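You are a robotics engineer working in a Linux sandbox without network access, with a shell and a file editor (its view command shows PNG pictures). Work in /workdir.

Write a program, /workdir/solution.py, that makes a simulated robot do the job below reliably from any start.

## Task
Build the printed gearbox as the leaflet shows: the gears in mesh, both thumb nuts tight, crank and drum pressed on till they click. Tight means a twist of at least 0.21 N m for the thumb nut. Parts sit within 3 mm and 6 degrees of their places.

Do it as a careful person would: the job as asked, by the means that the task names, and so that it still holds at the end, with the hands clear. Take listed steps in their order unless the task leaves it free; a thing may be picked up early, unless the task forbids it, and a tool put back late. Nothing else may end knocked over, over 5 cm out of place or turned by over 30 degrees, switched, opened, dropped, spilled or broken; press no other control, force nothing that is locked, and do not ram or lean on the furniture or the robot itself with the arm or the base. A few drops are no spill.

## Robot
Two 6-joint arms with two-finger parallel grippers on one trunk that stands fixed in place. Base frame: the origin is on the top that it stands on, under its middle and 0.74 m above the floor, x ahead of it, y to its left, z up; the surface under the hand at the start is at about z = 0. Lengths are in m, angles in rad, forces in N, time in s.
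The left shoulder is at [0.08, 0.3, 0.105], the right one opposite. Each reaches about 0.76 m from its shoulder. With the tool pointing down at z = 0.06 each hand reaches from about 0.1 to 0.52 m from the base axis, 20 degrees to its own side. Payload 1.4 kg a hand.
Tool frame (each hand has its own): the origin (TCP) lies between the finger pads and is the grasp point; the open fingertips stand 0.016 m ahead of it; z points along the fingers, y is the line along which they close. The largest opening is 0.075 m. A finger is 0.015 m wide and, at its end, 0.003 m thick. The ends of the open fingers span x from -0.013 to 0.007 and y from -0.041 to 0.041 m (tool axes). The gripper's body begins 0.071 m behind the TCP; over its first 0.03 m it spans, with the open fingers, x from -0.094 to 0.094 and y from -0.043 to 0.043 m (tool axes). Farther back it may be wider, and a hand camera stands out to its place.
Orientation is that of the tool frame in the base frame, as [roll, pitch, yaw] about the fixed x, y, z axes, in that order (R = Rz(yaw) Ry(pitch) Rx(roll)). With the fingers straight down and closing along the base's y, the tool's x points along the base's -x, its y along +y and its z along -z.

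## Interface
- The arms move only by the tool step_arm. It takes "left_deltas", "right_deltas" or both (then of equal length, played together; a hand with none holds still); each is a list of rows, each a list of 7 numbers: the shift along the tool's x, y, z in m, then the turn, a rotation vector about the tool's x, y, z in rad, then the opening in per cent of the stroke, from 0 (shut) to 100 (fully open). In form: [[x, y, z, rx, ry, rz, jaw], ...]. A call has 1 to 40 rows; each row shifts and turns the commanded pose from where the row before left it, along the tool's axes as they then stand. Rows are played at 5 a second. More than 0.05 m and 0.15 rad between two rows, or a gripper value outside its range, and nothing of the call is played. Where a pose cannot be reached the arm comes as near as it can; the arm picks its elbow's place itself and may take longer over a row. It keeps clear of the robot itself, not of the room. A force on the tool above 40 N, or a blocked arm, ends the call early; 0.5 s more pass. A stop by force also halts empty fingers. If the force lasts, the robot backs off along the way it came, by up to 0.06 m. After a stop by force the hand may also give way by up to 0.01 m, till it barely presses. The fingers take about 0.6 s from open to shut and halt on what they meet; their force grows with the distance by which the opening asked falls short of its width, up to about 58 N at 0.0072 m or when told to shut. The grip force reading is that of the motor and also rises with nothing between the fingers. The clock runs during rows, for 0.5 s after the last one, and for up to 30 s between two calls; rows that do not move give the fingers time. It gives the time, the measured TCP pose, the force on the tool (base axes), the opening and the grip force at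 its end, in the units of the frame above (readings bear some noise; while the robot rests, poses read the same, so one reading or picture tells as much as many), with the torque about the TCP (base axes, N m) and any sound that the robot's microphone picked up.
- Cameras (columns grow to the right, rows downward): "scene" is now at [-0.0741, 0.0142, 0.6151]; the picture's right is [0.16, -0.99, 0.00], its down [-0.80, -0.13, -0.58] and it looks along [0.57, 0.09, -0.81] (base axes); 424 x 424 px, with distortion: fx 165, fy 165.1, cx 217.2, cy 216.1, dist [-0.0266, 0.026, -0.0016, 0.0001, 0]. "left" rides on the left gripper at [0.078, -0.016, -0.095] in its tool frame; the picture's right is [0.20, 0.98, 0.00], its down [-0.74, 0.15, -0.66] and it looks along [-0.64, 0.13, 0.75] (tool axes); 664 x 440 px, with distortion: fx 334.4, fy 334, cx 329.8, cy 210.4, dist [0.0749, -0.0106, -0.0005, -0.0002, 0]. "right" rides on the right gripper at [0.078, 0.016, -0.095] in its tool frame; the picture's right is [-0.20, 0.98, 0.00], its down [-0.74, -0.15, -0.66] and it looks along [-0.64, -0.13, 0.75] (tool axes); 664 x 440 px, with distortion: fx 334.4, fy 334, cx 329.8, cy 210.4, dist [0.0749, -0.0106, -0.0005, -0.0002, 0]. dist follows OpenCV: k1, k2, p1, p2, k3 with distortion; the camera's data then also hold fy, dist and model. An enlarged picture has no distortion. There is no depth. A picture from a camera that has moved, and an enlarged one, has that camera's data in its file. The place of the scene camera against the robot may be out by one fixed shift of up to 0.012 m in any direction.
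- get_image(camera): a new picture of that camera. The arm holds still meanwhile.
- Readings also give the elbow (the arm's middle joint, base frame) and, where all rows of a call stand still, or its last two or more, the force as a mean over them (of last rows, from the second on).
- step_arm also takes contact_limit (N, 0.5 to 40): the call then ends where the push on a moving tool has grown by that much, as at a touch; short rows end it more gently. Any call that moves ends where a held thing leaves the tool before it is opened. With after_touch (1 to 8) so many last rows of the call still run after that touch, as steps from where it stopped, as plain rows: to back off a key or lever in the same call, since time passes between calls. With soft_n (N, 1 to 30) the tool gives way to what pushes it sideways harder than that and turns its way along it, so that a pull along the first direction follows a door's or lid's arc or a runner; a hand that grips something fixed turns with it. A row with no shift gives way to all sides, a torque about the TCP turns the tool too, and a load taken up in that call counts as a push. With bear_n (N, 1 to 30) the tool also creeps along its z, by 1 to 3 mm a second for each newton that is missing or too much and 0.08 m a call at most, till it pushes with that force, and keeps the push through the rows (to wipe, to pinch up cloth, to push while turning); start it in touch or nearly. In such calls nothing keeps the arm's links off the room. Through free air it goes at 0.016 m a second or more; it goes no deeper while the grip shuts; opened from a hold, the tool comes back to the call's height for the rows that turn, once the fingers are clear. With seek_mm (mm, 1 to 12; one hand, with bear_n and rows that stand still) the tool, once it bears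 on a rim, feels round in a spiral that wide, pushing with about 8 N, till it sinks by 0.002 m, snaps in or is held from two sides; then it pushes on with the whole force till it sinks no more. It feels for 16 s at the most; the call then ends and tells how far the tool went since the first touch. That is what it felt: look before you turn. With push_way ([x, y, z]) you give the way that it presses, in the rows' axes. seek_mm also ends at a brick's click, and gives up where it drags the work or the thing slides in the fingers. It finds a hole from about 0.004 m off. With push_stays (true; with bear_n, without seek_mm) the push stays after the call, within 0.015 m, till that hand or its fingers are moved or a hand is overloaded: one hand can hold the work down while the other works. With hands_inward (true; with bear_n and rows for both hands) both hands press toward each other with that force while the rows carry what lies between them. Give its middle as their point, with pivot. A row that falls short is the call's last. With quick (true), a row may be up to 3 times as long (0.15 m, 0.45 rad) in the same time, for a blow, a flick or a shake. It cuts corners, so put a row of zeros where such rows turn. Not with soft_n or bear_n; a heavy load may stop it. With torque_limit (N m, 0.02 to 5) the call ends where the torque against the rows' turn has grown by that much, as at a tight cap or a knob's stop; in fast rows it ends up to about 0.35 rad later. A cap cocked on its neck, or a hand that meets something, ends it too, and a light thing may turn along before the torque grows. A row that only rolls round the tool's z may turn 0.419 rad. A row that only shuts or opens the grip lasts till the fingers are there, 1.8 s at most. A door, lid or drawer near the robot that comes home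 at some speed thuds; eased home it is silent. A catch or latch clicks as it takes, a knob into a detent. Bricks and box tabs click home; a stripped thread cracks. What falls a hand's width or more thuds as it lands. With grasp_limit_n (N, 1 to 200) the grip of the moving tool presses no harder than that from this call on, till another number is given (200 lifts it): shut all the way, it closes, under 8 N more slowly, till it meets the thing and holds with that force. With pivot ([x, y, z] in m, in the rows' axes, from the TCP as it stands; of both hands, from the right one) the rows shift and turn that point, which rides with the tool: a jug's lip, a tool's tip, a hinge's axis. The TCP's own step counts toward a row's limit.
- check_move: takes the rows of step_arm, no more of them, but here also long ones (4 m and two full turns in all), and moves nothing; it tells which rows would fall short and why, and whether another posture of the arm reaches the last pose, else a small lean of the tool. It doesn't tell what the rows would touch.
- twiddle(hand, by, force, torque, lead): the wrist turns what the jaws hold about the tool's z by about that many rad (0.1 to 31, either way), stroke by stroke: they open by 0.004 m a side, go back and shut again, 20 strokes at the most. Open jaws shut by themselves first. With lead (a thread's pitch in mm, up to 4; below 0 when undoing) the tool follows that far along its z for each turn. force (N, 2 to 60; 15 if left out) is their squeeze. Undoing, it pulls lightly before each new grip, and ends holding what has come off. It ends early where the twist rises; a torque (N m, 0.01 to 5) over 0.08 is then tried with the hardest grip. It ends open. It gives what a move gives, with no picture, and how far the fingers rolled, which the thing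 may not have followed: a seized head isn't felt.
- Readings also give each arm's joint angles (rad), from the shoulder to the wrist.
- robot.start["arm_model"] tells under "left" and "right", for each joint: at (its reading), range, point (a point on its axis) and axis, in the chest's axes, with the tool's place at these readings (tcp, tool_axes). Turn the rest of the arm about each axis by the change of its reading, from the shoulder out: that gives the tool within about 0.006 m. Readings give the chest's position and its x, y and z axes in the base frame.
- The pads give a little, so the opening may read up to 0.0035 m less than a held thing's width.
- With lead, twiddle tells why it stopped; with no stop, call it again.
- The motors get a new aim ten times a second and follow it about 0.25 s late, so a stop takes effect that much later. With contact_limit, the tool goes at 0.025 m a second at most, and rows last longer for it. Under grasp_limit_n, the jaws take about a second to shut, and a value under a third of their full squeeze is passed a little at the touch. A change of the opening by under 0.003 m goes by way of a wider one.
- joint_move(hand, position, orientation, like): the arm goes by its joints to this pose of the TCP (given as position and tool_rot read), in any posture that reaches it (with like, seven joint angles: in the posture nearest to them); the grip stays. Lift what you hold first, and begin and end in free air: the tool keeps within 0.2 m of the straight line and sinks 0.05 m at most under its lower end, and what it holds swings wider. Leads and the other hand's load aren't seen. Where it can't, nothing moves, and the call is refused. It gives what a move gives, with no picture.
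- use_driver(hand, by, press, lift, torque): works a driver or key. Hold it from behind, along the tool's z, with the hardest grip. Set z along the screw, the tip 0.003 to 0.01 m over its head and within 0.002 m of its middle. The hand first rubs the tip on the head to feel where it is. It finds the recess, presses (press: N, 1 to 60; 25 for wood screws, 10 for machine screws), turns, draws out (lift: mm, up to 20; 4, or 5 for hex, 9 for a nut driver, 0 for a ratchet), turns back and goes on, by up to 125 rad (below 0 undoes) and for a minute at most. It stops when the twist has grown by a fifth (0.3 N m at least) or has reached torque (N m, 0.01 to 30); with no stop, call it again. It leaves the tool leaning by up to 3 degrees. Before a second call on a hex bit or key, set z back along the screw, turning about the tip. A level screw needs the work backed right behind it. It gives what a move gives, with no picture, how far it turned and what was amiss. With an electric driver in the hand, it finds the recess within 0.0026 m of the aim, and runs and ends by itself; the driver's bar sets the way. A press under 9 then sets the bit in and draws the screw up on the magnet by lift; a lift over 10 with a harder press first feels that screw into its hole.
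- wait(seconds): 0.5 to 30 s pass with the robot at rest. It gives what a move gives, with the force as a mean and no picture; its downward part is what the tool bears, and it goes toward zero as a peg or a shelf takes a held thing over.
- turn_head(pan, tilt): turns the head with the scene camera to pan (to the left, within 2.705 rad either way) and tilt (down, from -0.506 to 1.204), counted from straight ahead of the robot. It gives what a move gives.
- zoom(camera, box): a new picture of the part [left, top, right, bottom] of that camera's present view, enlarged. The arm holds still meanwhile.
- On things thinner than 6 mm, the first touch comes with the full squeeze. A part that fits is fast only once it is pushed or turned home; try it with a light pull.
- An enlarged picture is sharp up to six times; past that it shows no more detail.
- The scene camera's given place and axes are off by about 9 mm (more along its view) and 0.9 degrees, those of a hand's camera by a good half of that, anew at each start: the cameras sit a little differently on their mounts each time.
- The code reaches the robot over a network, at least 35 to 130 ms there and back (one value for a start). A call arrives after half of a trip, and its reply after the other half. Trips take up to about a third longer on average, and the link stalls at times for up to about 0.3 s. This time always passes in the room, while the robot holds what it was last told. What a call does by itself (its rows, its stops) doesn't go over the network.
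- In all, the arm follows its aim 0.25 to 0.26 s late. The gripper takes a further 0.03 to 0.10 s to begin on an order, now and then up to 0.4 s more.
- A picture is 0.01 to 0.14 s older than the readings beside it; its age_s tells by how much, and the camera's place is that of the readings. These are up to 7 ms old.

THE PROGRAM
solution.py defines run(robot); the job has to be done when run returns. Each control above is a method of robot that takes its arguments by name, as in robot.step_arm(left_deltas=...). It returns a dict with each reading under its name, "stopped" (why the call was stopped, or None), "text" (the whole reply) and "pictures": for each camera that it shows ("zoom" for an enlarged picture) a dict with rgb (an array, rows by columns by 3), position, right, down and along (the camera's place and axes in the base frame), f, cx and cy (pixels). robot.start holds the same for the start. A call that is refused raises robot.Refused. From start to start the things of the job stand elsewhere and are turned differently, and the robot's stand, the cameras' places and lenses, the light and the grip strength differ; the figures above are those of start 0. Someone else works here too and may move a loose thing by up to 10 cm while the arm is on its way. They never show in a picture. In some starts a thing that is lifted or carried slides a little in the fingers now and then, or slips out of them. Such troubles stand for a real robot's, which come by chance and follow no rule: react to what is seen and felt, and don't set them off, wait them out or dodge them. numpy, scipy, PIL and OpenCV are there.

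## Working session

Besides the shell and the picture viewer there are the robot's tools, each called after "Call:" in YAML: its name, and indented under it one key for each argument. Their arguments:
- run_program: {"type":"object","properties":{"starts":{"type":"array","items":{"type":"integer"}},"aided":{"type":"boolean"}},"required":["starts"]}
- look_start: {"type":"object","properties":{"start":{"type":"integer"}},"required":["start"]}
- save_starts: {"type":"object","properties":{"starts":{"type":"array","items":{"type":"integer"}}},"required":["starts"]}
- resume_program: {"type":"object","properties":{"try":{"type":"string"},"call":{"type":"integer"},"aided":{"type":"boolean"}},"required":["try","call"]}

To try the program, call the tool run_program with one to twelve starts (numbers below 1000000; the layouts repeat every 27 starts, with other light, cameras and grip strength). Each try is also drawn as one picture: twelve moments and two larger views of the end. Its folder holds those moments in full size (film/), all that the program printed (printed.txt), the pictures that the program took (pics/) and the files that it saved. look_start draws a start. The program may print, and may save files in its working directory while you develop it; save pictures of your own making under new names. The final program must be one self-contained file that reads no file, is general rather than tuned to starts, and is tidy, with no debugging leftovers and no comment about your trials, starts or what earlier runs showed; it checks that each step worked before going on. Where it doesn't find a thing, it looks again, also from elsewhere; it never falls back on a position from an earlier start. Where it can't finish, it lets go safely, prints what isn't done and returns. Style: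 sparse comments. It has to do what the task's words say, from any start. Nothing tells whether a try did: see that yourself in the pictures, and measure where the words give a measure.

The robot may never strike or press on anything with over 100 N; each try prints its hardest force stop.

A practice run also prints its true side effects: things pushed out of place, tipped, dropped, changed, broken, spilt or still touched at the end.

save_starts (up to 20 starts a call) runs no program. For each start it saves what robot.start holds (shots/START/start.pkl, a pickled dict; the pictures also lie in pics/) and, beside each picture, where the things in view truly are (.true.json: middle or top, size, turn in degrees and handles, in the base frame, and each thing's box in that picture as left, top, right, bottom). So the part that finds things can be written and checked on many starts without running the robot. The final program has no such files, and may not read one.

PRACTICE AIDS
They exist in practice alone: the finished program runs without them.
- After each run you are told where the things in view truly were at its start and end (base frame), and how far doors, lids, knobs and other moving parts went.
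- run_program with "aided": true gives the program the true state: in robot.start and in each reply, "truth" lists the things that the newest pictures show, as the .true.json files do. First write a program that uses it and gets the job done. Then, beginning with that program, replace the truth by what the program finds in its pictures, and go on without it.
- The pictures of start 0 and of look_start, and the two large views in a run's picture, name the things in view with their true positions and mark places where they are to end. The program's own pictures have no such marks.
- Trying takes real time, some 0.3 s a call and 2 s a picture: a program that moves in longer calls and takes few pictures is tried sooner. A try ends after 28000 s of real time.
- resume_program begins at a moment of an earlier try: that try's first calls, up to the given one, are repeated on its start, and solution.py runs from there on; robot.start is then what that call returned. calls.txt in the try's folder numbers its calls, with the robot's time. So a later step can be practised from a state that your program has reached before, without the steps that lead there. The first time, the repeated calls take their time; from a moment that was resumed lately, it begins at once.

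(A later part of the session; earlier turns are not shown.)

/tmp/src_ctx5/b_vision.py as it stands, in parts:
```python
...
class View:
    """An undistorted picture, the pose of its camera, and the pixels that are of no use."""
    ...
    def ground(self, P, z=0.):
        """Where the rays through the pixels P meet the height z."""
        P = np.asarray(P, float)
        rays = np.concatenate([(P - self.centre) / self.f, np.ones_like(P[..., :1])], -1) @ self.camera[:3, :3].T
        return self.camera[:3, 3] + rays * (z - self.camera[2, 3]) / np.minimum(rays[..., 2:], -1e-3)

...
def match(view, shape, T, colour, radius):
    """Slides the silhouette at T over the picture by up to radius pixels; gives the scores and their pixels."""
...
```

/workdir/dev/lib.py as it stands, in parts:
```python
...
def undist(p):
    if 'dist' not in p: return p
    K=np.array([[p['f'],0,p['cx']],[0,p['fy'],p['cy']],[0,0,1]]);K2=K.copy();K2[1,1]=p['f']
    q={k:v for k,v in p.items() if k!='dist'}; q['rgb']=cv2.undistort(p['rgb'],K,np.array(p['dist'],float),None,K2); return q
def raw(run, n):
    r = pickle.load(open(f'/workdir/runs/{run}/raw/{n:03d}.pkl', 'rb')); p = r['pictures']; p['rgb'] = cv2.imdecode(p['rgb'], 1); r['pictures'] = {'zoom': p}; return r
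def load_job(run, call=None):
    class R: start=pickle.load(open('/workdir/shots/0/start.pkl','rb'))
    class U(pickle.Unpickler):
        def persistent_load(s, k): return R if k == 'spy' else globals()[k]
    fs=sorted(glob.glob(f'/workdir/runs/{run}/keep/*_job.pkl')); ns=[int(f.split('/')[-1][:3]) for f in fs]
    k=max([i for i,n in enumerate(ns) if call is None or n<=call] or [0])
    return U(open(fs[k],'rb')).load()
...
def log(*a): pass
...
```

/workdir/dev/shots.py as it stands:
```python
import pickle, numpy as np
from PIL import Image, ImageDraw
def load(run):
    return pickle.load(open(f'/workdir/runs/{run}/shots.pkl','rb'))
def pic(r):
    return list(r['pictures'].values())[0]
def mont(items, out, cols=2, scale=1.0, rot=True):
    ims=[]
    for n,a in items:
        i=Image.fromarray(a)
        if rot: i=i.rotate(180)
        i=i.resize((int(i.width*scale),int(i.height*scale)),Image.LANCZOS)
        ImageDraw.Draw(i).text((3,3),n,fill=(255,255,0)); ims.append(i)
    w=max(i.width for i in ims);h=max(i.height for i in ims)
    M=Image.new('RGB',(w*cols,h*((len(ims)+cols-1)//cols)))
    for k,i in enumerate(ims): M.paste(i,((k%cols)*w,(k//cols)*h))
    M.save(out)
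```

View /workdir/pics/a.png

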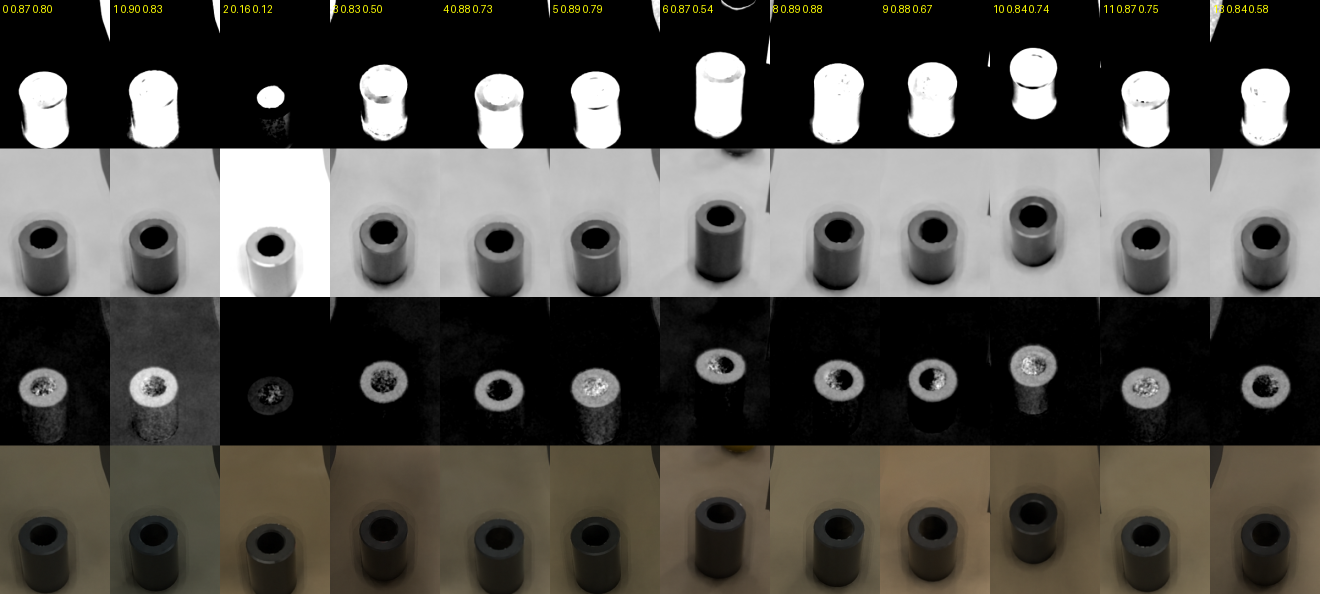

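```bash
cd /workdir && cat dev/shots.py | sed -n '/def mont/,$p'; cat > /tmp/c.py <<'EOF'
import sys; sys.path.insert(0,'/workdir/dev')
from lib import *
import re
for s in (0,1,2,3,4,6,9,10,11):
    run='030_start%d'%s; out=[]
    job=load_job(run,33)
    name='left'
    for l in open(f'/workdir/runs/{run}/log.txt'):
        if 'STEP' in l: name='right' if ' right ' in l else 'left'; new=True
        if ' sight ' in l and new:
            new=False
            n=int(re.match(r'\[(\d+)',l)[1]); arm=job.arms[name=='right']
            rgb=raw(run,n)['pictures']['zoom']['rgb']; lg=np.log(cv2.GaussianBlur(rgb.astype(np.float32),(0,0),1)+4)[200::5,::5]
            ch=(lg[...,[0,2]]-lg[...,1:2]).reshape(-1,2); m=np.median(ch,0)
            out.append('%s%+.2f,%+.2f'%(name[0],*(m-arm.table)))
    print(s,[a.table for a in job.arms],job.head.table,' '.join(out[:9]))
EOF
python3 /tmp/c.py
```

```text
def mont(items, out, cols=2, scale=1.0, rot=True):
    ims=[]
    for n,a in items:
        i=Image.fromarray(a)
        if rot: i=i.rotate(180)
        i=i.resize((int(i.width*scale),int(i.height*scale)),Image.LANCZOS)
        ImageDraw.Draw(i).text((3,3),n,fill=(255,255,0)); ims.append(i)
    w=max(i.width for i in ims);h=max(i.height for i in ims)
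    M=Image.new('RGB',(w*cols,h*((len(ims)+cols-1)//cols)))
    for k,i in enumerate(ims): M.paste(i,((k%cols)*w,(k//cols)*h))
    M.save(out)
0 [array([ 0.1 , -0.24], dtype=float32), array([ 0.08, -0.22], dtype=float32)] [ 0.05 -0.21] r-0.00,+0.00 r-0.01,+0.00 l+0.00,+0.01 l+0.01,-0.03 l+0.00,-0.01 l+0.00,-0.02 r-0.00,-0.00 l+0.00,-0.02 l+0.00,-0.01
1 [array([ 0.07, -0.17], dtype=float32), array([ 0.11, -0.23], dtype=float32)] [ 0.12 -0.2 ] r-0.10,+0.05 l+0.01,-0.02 l+0.01,-0.02 l+0.01,-0.02 l+0.01,-0.02 l+0.01,-0.02 l+0.00,-0.03 l-0.01,-0.02 l+0.00,-0.01
2 [array([ 0.1 , -0.27], dtype=float32), array([ 0.05, -0.13], dtype=float32)] [ 0.08 -0.26] r+0.08,-0.17 r+0.08,-0.17 r+0.08,-0.17 r+0.08,-0.17 r+0.08,-0.17 r+0.08,-0.17 r+0.08,-0.17 r+0.08,-0.17
3 [array([ 0.14, -0.22], dtype=float32), array([ 0.14, -0.24], dtype=float32)] [ 0.11 -0.21] l-0.03,+0.08 l-0.03,+0.08 l-0.03,+0.08 l-0.03,+0.09 l-0.04,+0.09 l-0.03,+0.08 l-0.03,+0.09 l-0.03,+0.08
4 [array([ 0.06, -0.2 ], dtype=float32), array([ 0.08, -0.22], dtype=float32)] [ 0.08 -0.2 ] r-0.00,+0.01 r+0.00,-0.01 l+0.01,-0.02 l+0.01,-0.02 r-0.00,+0.00 r-0.00,-0.01 l+0.01,-0.03 l+0.00,-0.01 l+0.00,-0.01
6 [array([ 0.13, -0.2 ], dtype=float32), array([ 0.11, -0.2 ], dtype=float32)] [ 0.08 -0.18] l+0.00,-0.01 r-0.00,+0.01 l+0.01,-0.03 l+0.01,-0.03 l+0.01,-0.02 l+0.02,-0.03 r-0.00,+0.00 l+0.01,-0.02 r+0.00,+0.00
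9 [array([ 0.15, -0.25], dtype=float32), array([ 0.16, -0.28], dtype=float32)] [ 0.13 -0.25] l+0.01,-0.01 l+0.00,-0.01 l+0.00,-0.01 l+0.00,-0.01 l-0.00,+0.01 l+0.00,-0.01 r-0.00,-0.00 l+0.01,-0.02 l+0.00,-0.01
10 [array([ 0.15, -0.27], dtype=float32), array([ 0.14, -0.27], dtype=float32)] [ 0.1  -0.22] r+0.00,-0.01 r+0.00,-0.00 l+0.01,-0.02 l-0.00,+0.00 l-0.00,-0.00 r-0.00,+0.01 l+0.01,-0.03 l+0.00,-0.00 l-0.01,-0.00
11 [array([ 0.12, -0.23], dtype=float32), array([ 0.12, -0.26], dtype=float32)] [ 0.11 -0.23] r-0.00,+0.00 l+0.00,-0.01 l+0.00,-0.00 l-0.00,-0.00 l+0.01,-0.02 r-0.01,-0.00 l-0.00,-0.00 l-0.00,-0.00 l-0.01,+0.02
```

```bash
cd /workdir && cat > /tmp/c.py <<'EOF'
import sys; sys.path.insert(0,'/workdir/dev')
from lib import *
import re
def chroma(rgb):
    lg=np.log(cv2.GaussianBlur(rgb.astype(np.float32),(0,0),1)+4); return lg[...,[0,2]]-lg[...,1:2]
def mode(ch):
    m=np.median(ch,0)
    for w in (.1,.06,.04): m=ch[np.linalg.norm(ch-m,axis=1)<w].mean(0)
    return m,(np.linalg.norm(ch-m,axis=1)<.06).mean()
for s in (0,1,2,3,4,5,6,8,9,10,11,13):
    run='030_start%d'%s; out={'left':[],'right':[]}
    st=pickle.load(open(f'/workdir/shots/{s}/start.pkl','rb'))
    for l in open(f'/workdir/runs/{run}/log.txt'):
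        if 'STEP' in l: name='right' if ' right ' in l else 'left'; new=True
        if ' sight ' in l and new:
            new=False; n=int(re.match(r'\[(\d+)',l)[1])
            out[name].append(np.median(chroma(raw(run,n)['pictures']['zoom']['rgb'])[200::5,::5].reshape(-1,2),0))
    txt=''
    for name in ('left','right','scene'):
        p=st['pictures'][name]; v=View(undist(p)); H,W=v.size[::-1]
        P=np.stack(np.meshgrid(np.arange(4,W-4,6),np.arange(4,H-4,6)),-1).reshape(-1,2); G=v.ground(P)
        ok=(G[:,0]>120)&(G[:,0]<480)&(G[:,1]>-380)&(G[:,1]<400)
        m,sh=mode(chroma(v.rgb)[P[ok,1],P[ok,0]])
        ref=np.median(out[name],0) if out.get(name) else np.nan*m
        txt+=' | %s %s %.2f d%s'%(name,m,sh,m-ref)
    print(s,txt)
EOF
python3 /tmp/c.py 2>&1 | grep -v Warn
```

```text
0  | left [ 0.1  -0.26] 0.71 d[ 0.   -0.01] | right [ 0.07 -0.22] 0.90 d[0. 0.] | scene [ 0.06 -0.22] 0.72 d[nan nan]
1  | left [ 0.07 -0.18] 0.71 d[0.   0.01] | right [ 0.01 -0.18] 0.88 d[ 0. -0.] | scene [ 0.12 -0.21] 0.75 d[nan nan]
2  | left [ 0.11 -0.29] 0.86 d[nan nan] | right [ 0.13 -0.31] 0.81 d[ 0. -0.] | scene [ 0.08 -0.27] 0.74 d[nan nan]
3  | left [ 0.14 -0.23] 0.60 d[ 0.03 -0.09] | right [ 0.13 -0.23] 0.61 d[nan nan] | scene [ 0.11 -0.22] 0.72 d[nan nan]
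4  | left [ 0.07 -0.21] 0.71 d[-0.   -0.01] | right [ 0.08 -0.22] 0.89 d[-0. -0.] | scene [ 0.08 -0.21] 0.73 d[nan nan]
5  | left [ 0.11 -0.32] 0.58 d[ 0.08 -0.18] | right [ 0.1  -0.29] 0.83 d[-0.01  0.  ] | scene [ 0.09 -0.29] 0.71 d[nan nan]
6  | left [ 0.14 -0.21] 0.76 d[-0.  0.] | right [ 0.1  -0.19] 0.86 d[-0.01  0.01] | scene [ 0.09 -0.19] 0.70 d[nan nan]
8  | left [ 0.09 -0.23] 0.66 d[ 0. -0.] | right [ 0.11 -0.26] 0.70 d[-0.01  0.01] | scene [ 0.12 -0.26] 0.72 d[nan nan]
9  | left [ 0.15 -0.27] 0.85 d[-0.01 -0.01] | right [ 0.15 -0.28] 0.65 d[-0.01  0.01] | scene [ 0.14 -0.26] 0.68 d[nan nan]
10  | left [ 0.16 -0.29] 0.77 d[ 0.   -0.01] | right [ 0.13 -0.27] 0.83 d[-0.  0.] | scene [ 0.1  -0.23] 0.74 d[nan nan]
11  | left [ 0.13 -0.25] 0.72 d[ 0.   -0.01] | right [ 0.11 -0.26] 0.88 d[-0. -0.] | scene [ 0.12 -0.24] 0.74 d[nan nan]
13  | left [ 0.13 -0.25] 0.60 d[ 0.   -0.02] | right [ 0.12 -0.25] 0.81 d[nan nan] | scene [ 0.15 -0.28] 0.64 d[nan nan]
```

```bash
cd /workdir && grep -e ' sight ' runs/030_start5/log.txt | cut -c1-110 | head -12; cat > /tmp/c.py <<'EOF'
import sys; sys.path.insert(0,'/workdir/dev')
from lib import *
g=lambda a:(255*(a/255.)**.7).astype(np.uint8)
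ims=[('%s %d'%(r[-2:],n),g(raw(r,n)['pictures']['zoom']['rgb'])) for r,n in (('030_start3',35),('030_start3',36),('030_start5',183),('030_start2',22),('030_start2',19),('030_start2',38))]
mont(ims,'/workdir/pics/a.png',3,.6)
EOF
python3 /tmp/c.py; ls runs/030_start2/raw | head -30 | tr '\n' ' '
```

```text
[37 77s]   sight long spacer score 0.89 share 0.79 moved [-1.5  1.4 -2. ] (367.7 -95.3 -2.0 yaw -1.5 lean 0.4)
[39 79s]   sight long spacer score 0.90 share 0.78 moved [-0.8  0.6 -0.2] (368.1 -94.1 -1.5 yaw -0.3 lean 0.3)
[62 112s]   sight short spacer score 0.92 share 1.00 moved [ 1.1  4.2 -0.7] (402.1 -200.1 -0.7 yaw -0.6 lean 0
[64 114s]   sight short spacer score 0.93 share 0.99 moved [-0.5 -1.1  0.2] (402.0 -201.2 -0.4 yaw -2.8 lean 0
[87 151s]   sight input pinion score 0.88 share 0.93 moved [-4.6  3.8 -0.3] (168.2 356.1 -0.3 yaw 38.4 lean 1.
[89 153s]   sight input pinion score 0.89 share 0.93 moved [ 0.1  0.4 -0.1] (169.5 356.8 0.2 yaw 74.1 lean 1.2
[146 278s]   sight double gear score 0.86 share 0.86 moved [ 0.5 -1.8  1.8] (120.2 76.4 1.8 yaw -6.7 lean 0.5)
[148 280s]   sight double gear score 0.88 share 0.88 moved [0.  0.6 0.4] (120.2 77.0 2.0 yaw 29.4 lean 0.5) tr
[183 344s]   sight double gear score 0.91 share 0.68 moved [-1.2  3.1 -0.5] (374.7 452.3 -0.5 yaw 33.5 lean 0.
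[200 376s]   sight double gear score 0.91 share 0.64 moved [-1.5  1.8 -0.2] (374.8 452.5 -0.2 yaw -2.4 lean 0.
[217 411s]   sight double gear score 0.92 share 0.69 moved [-1.1  0.6 -0.5] (375.1 451.4 -0.5 yaw 69.4 lean 0.
[234 445s]   sight double gear score 0.91 share 0.66 moved [-1.3  1.9 -0.1] (374.8 452.8 -0.1 yaw 69.5 lean 0.
003.pkl 004.pkl 005.pkl 006.pkl 007.pkl 008.pkl 009.pkl 010.pkl 011.pkl 012.pkl 015.pkl 018.pkl 021.pkl 026.pkl 029.pkl 032.pkl 037.pkl 038.pkl 043.pkl 044.pkl 045.pkl 046.pkl 047.pkl 048.pkl 049.pkl 050.pkl 051.pkl 052.pkl 055.pkl 056.pkl Traceback (most recent call last):
  File "/tmp/c.py", line 4, in <module>
    ims=[('%s %d'%(r[-2:],n),g(raw(r,n)['pictures']['zoom']['rgb'])) for r,n in (('030_start3',35),('030_start3',36),('030_start5',183),('030_start2',22),('030_start2',19),('030_start2',38))]
                               ~~~^^^^^
  File "/workdir/dev/lib.py", line 27, in raw
    r = pickle.load(open(f'/workdir/runs/{run}/raw/{n:03d}.pkl', 'rb')); p = r['pictures']; p['rgb'] = cv2.imdecode(p['rgb'], 1); r['pictures'] = {'zoom': p}; return r
                    ~~~~^^^^^^^^^^^^^^^^^^^^^^^^^^^^^^^^^^^^^^^^^^^^^^
FileNotFoundError: [Errno 2] No such file or directory: '/workdir/runs/030_start2/raw/022.pkl'
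```

View /workdir/pics/a.png

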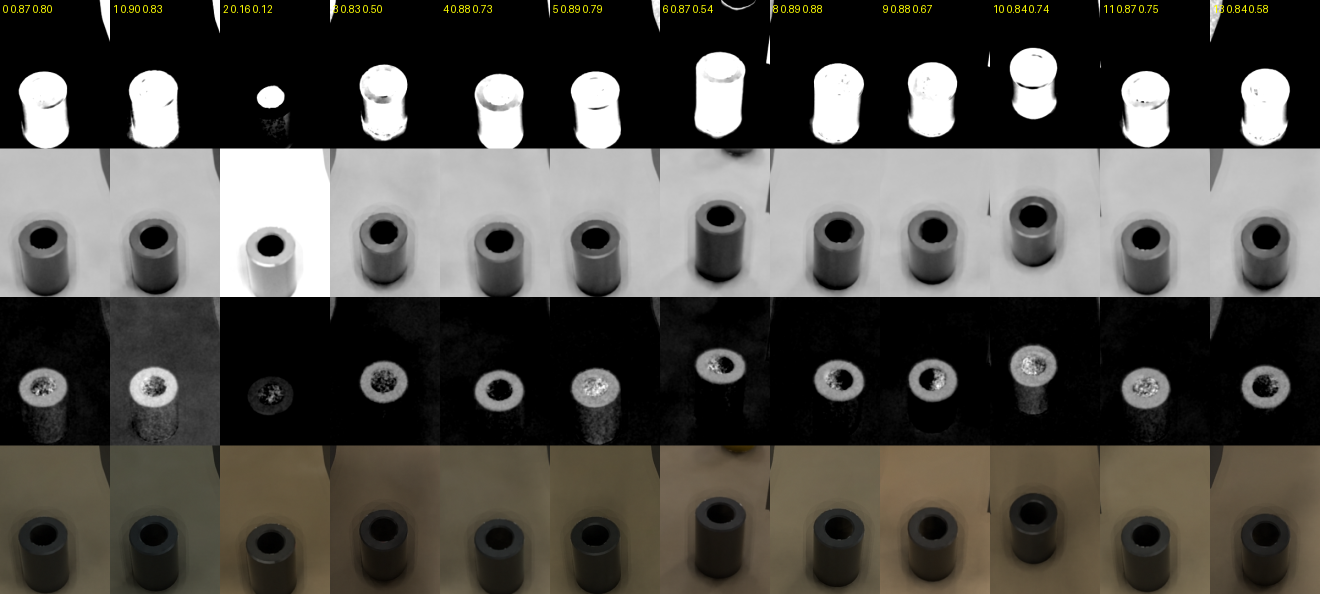

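```bash
cd /workdir && wc -l src/*.py && ls dev
```

```text
  163 src/a_geom.py
  288 src/b_vision.py
   80 src/c_parts.py
  295 src/d_arm.py
  112 src/e_find.py
   96 src/f_room.py
  150 src/g_motion.py
  178 src/h_stock.py
  143 src/i_job.py
  164 src/j_build.py
 1669 total
colstat.py
grid.py
kin.py
lib.py
m_arm.pkl
m_arm.py
m_arm2.py
m_base.pkl
m_base.py
m_base2.py
m_bundle.py
m_finger.py
m_parts.py
ov.sh
pmodels.py
shots.py
sn.py
t1.py
t2.py
t3.py
t4.py
t5.py
t6.py
t7.py
t8.py
t9.py
v1.py
vis0.py
x1.py
x10.py
x11.py
x12.py
x13.py
x14.py
x15.py
x2.py
x3.py
x4.py
x5.py
x6.py
x7.py
x8.py
x9.py
xlib.py
xlib2.py
z_dev.py
```

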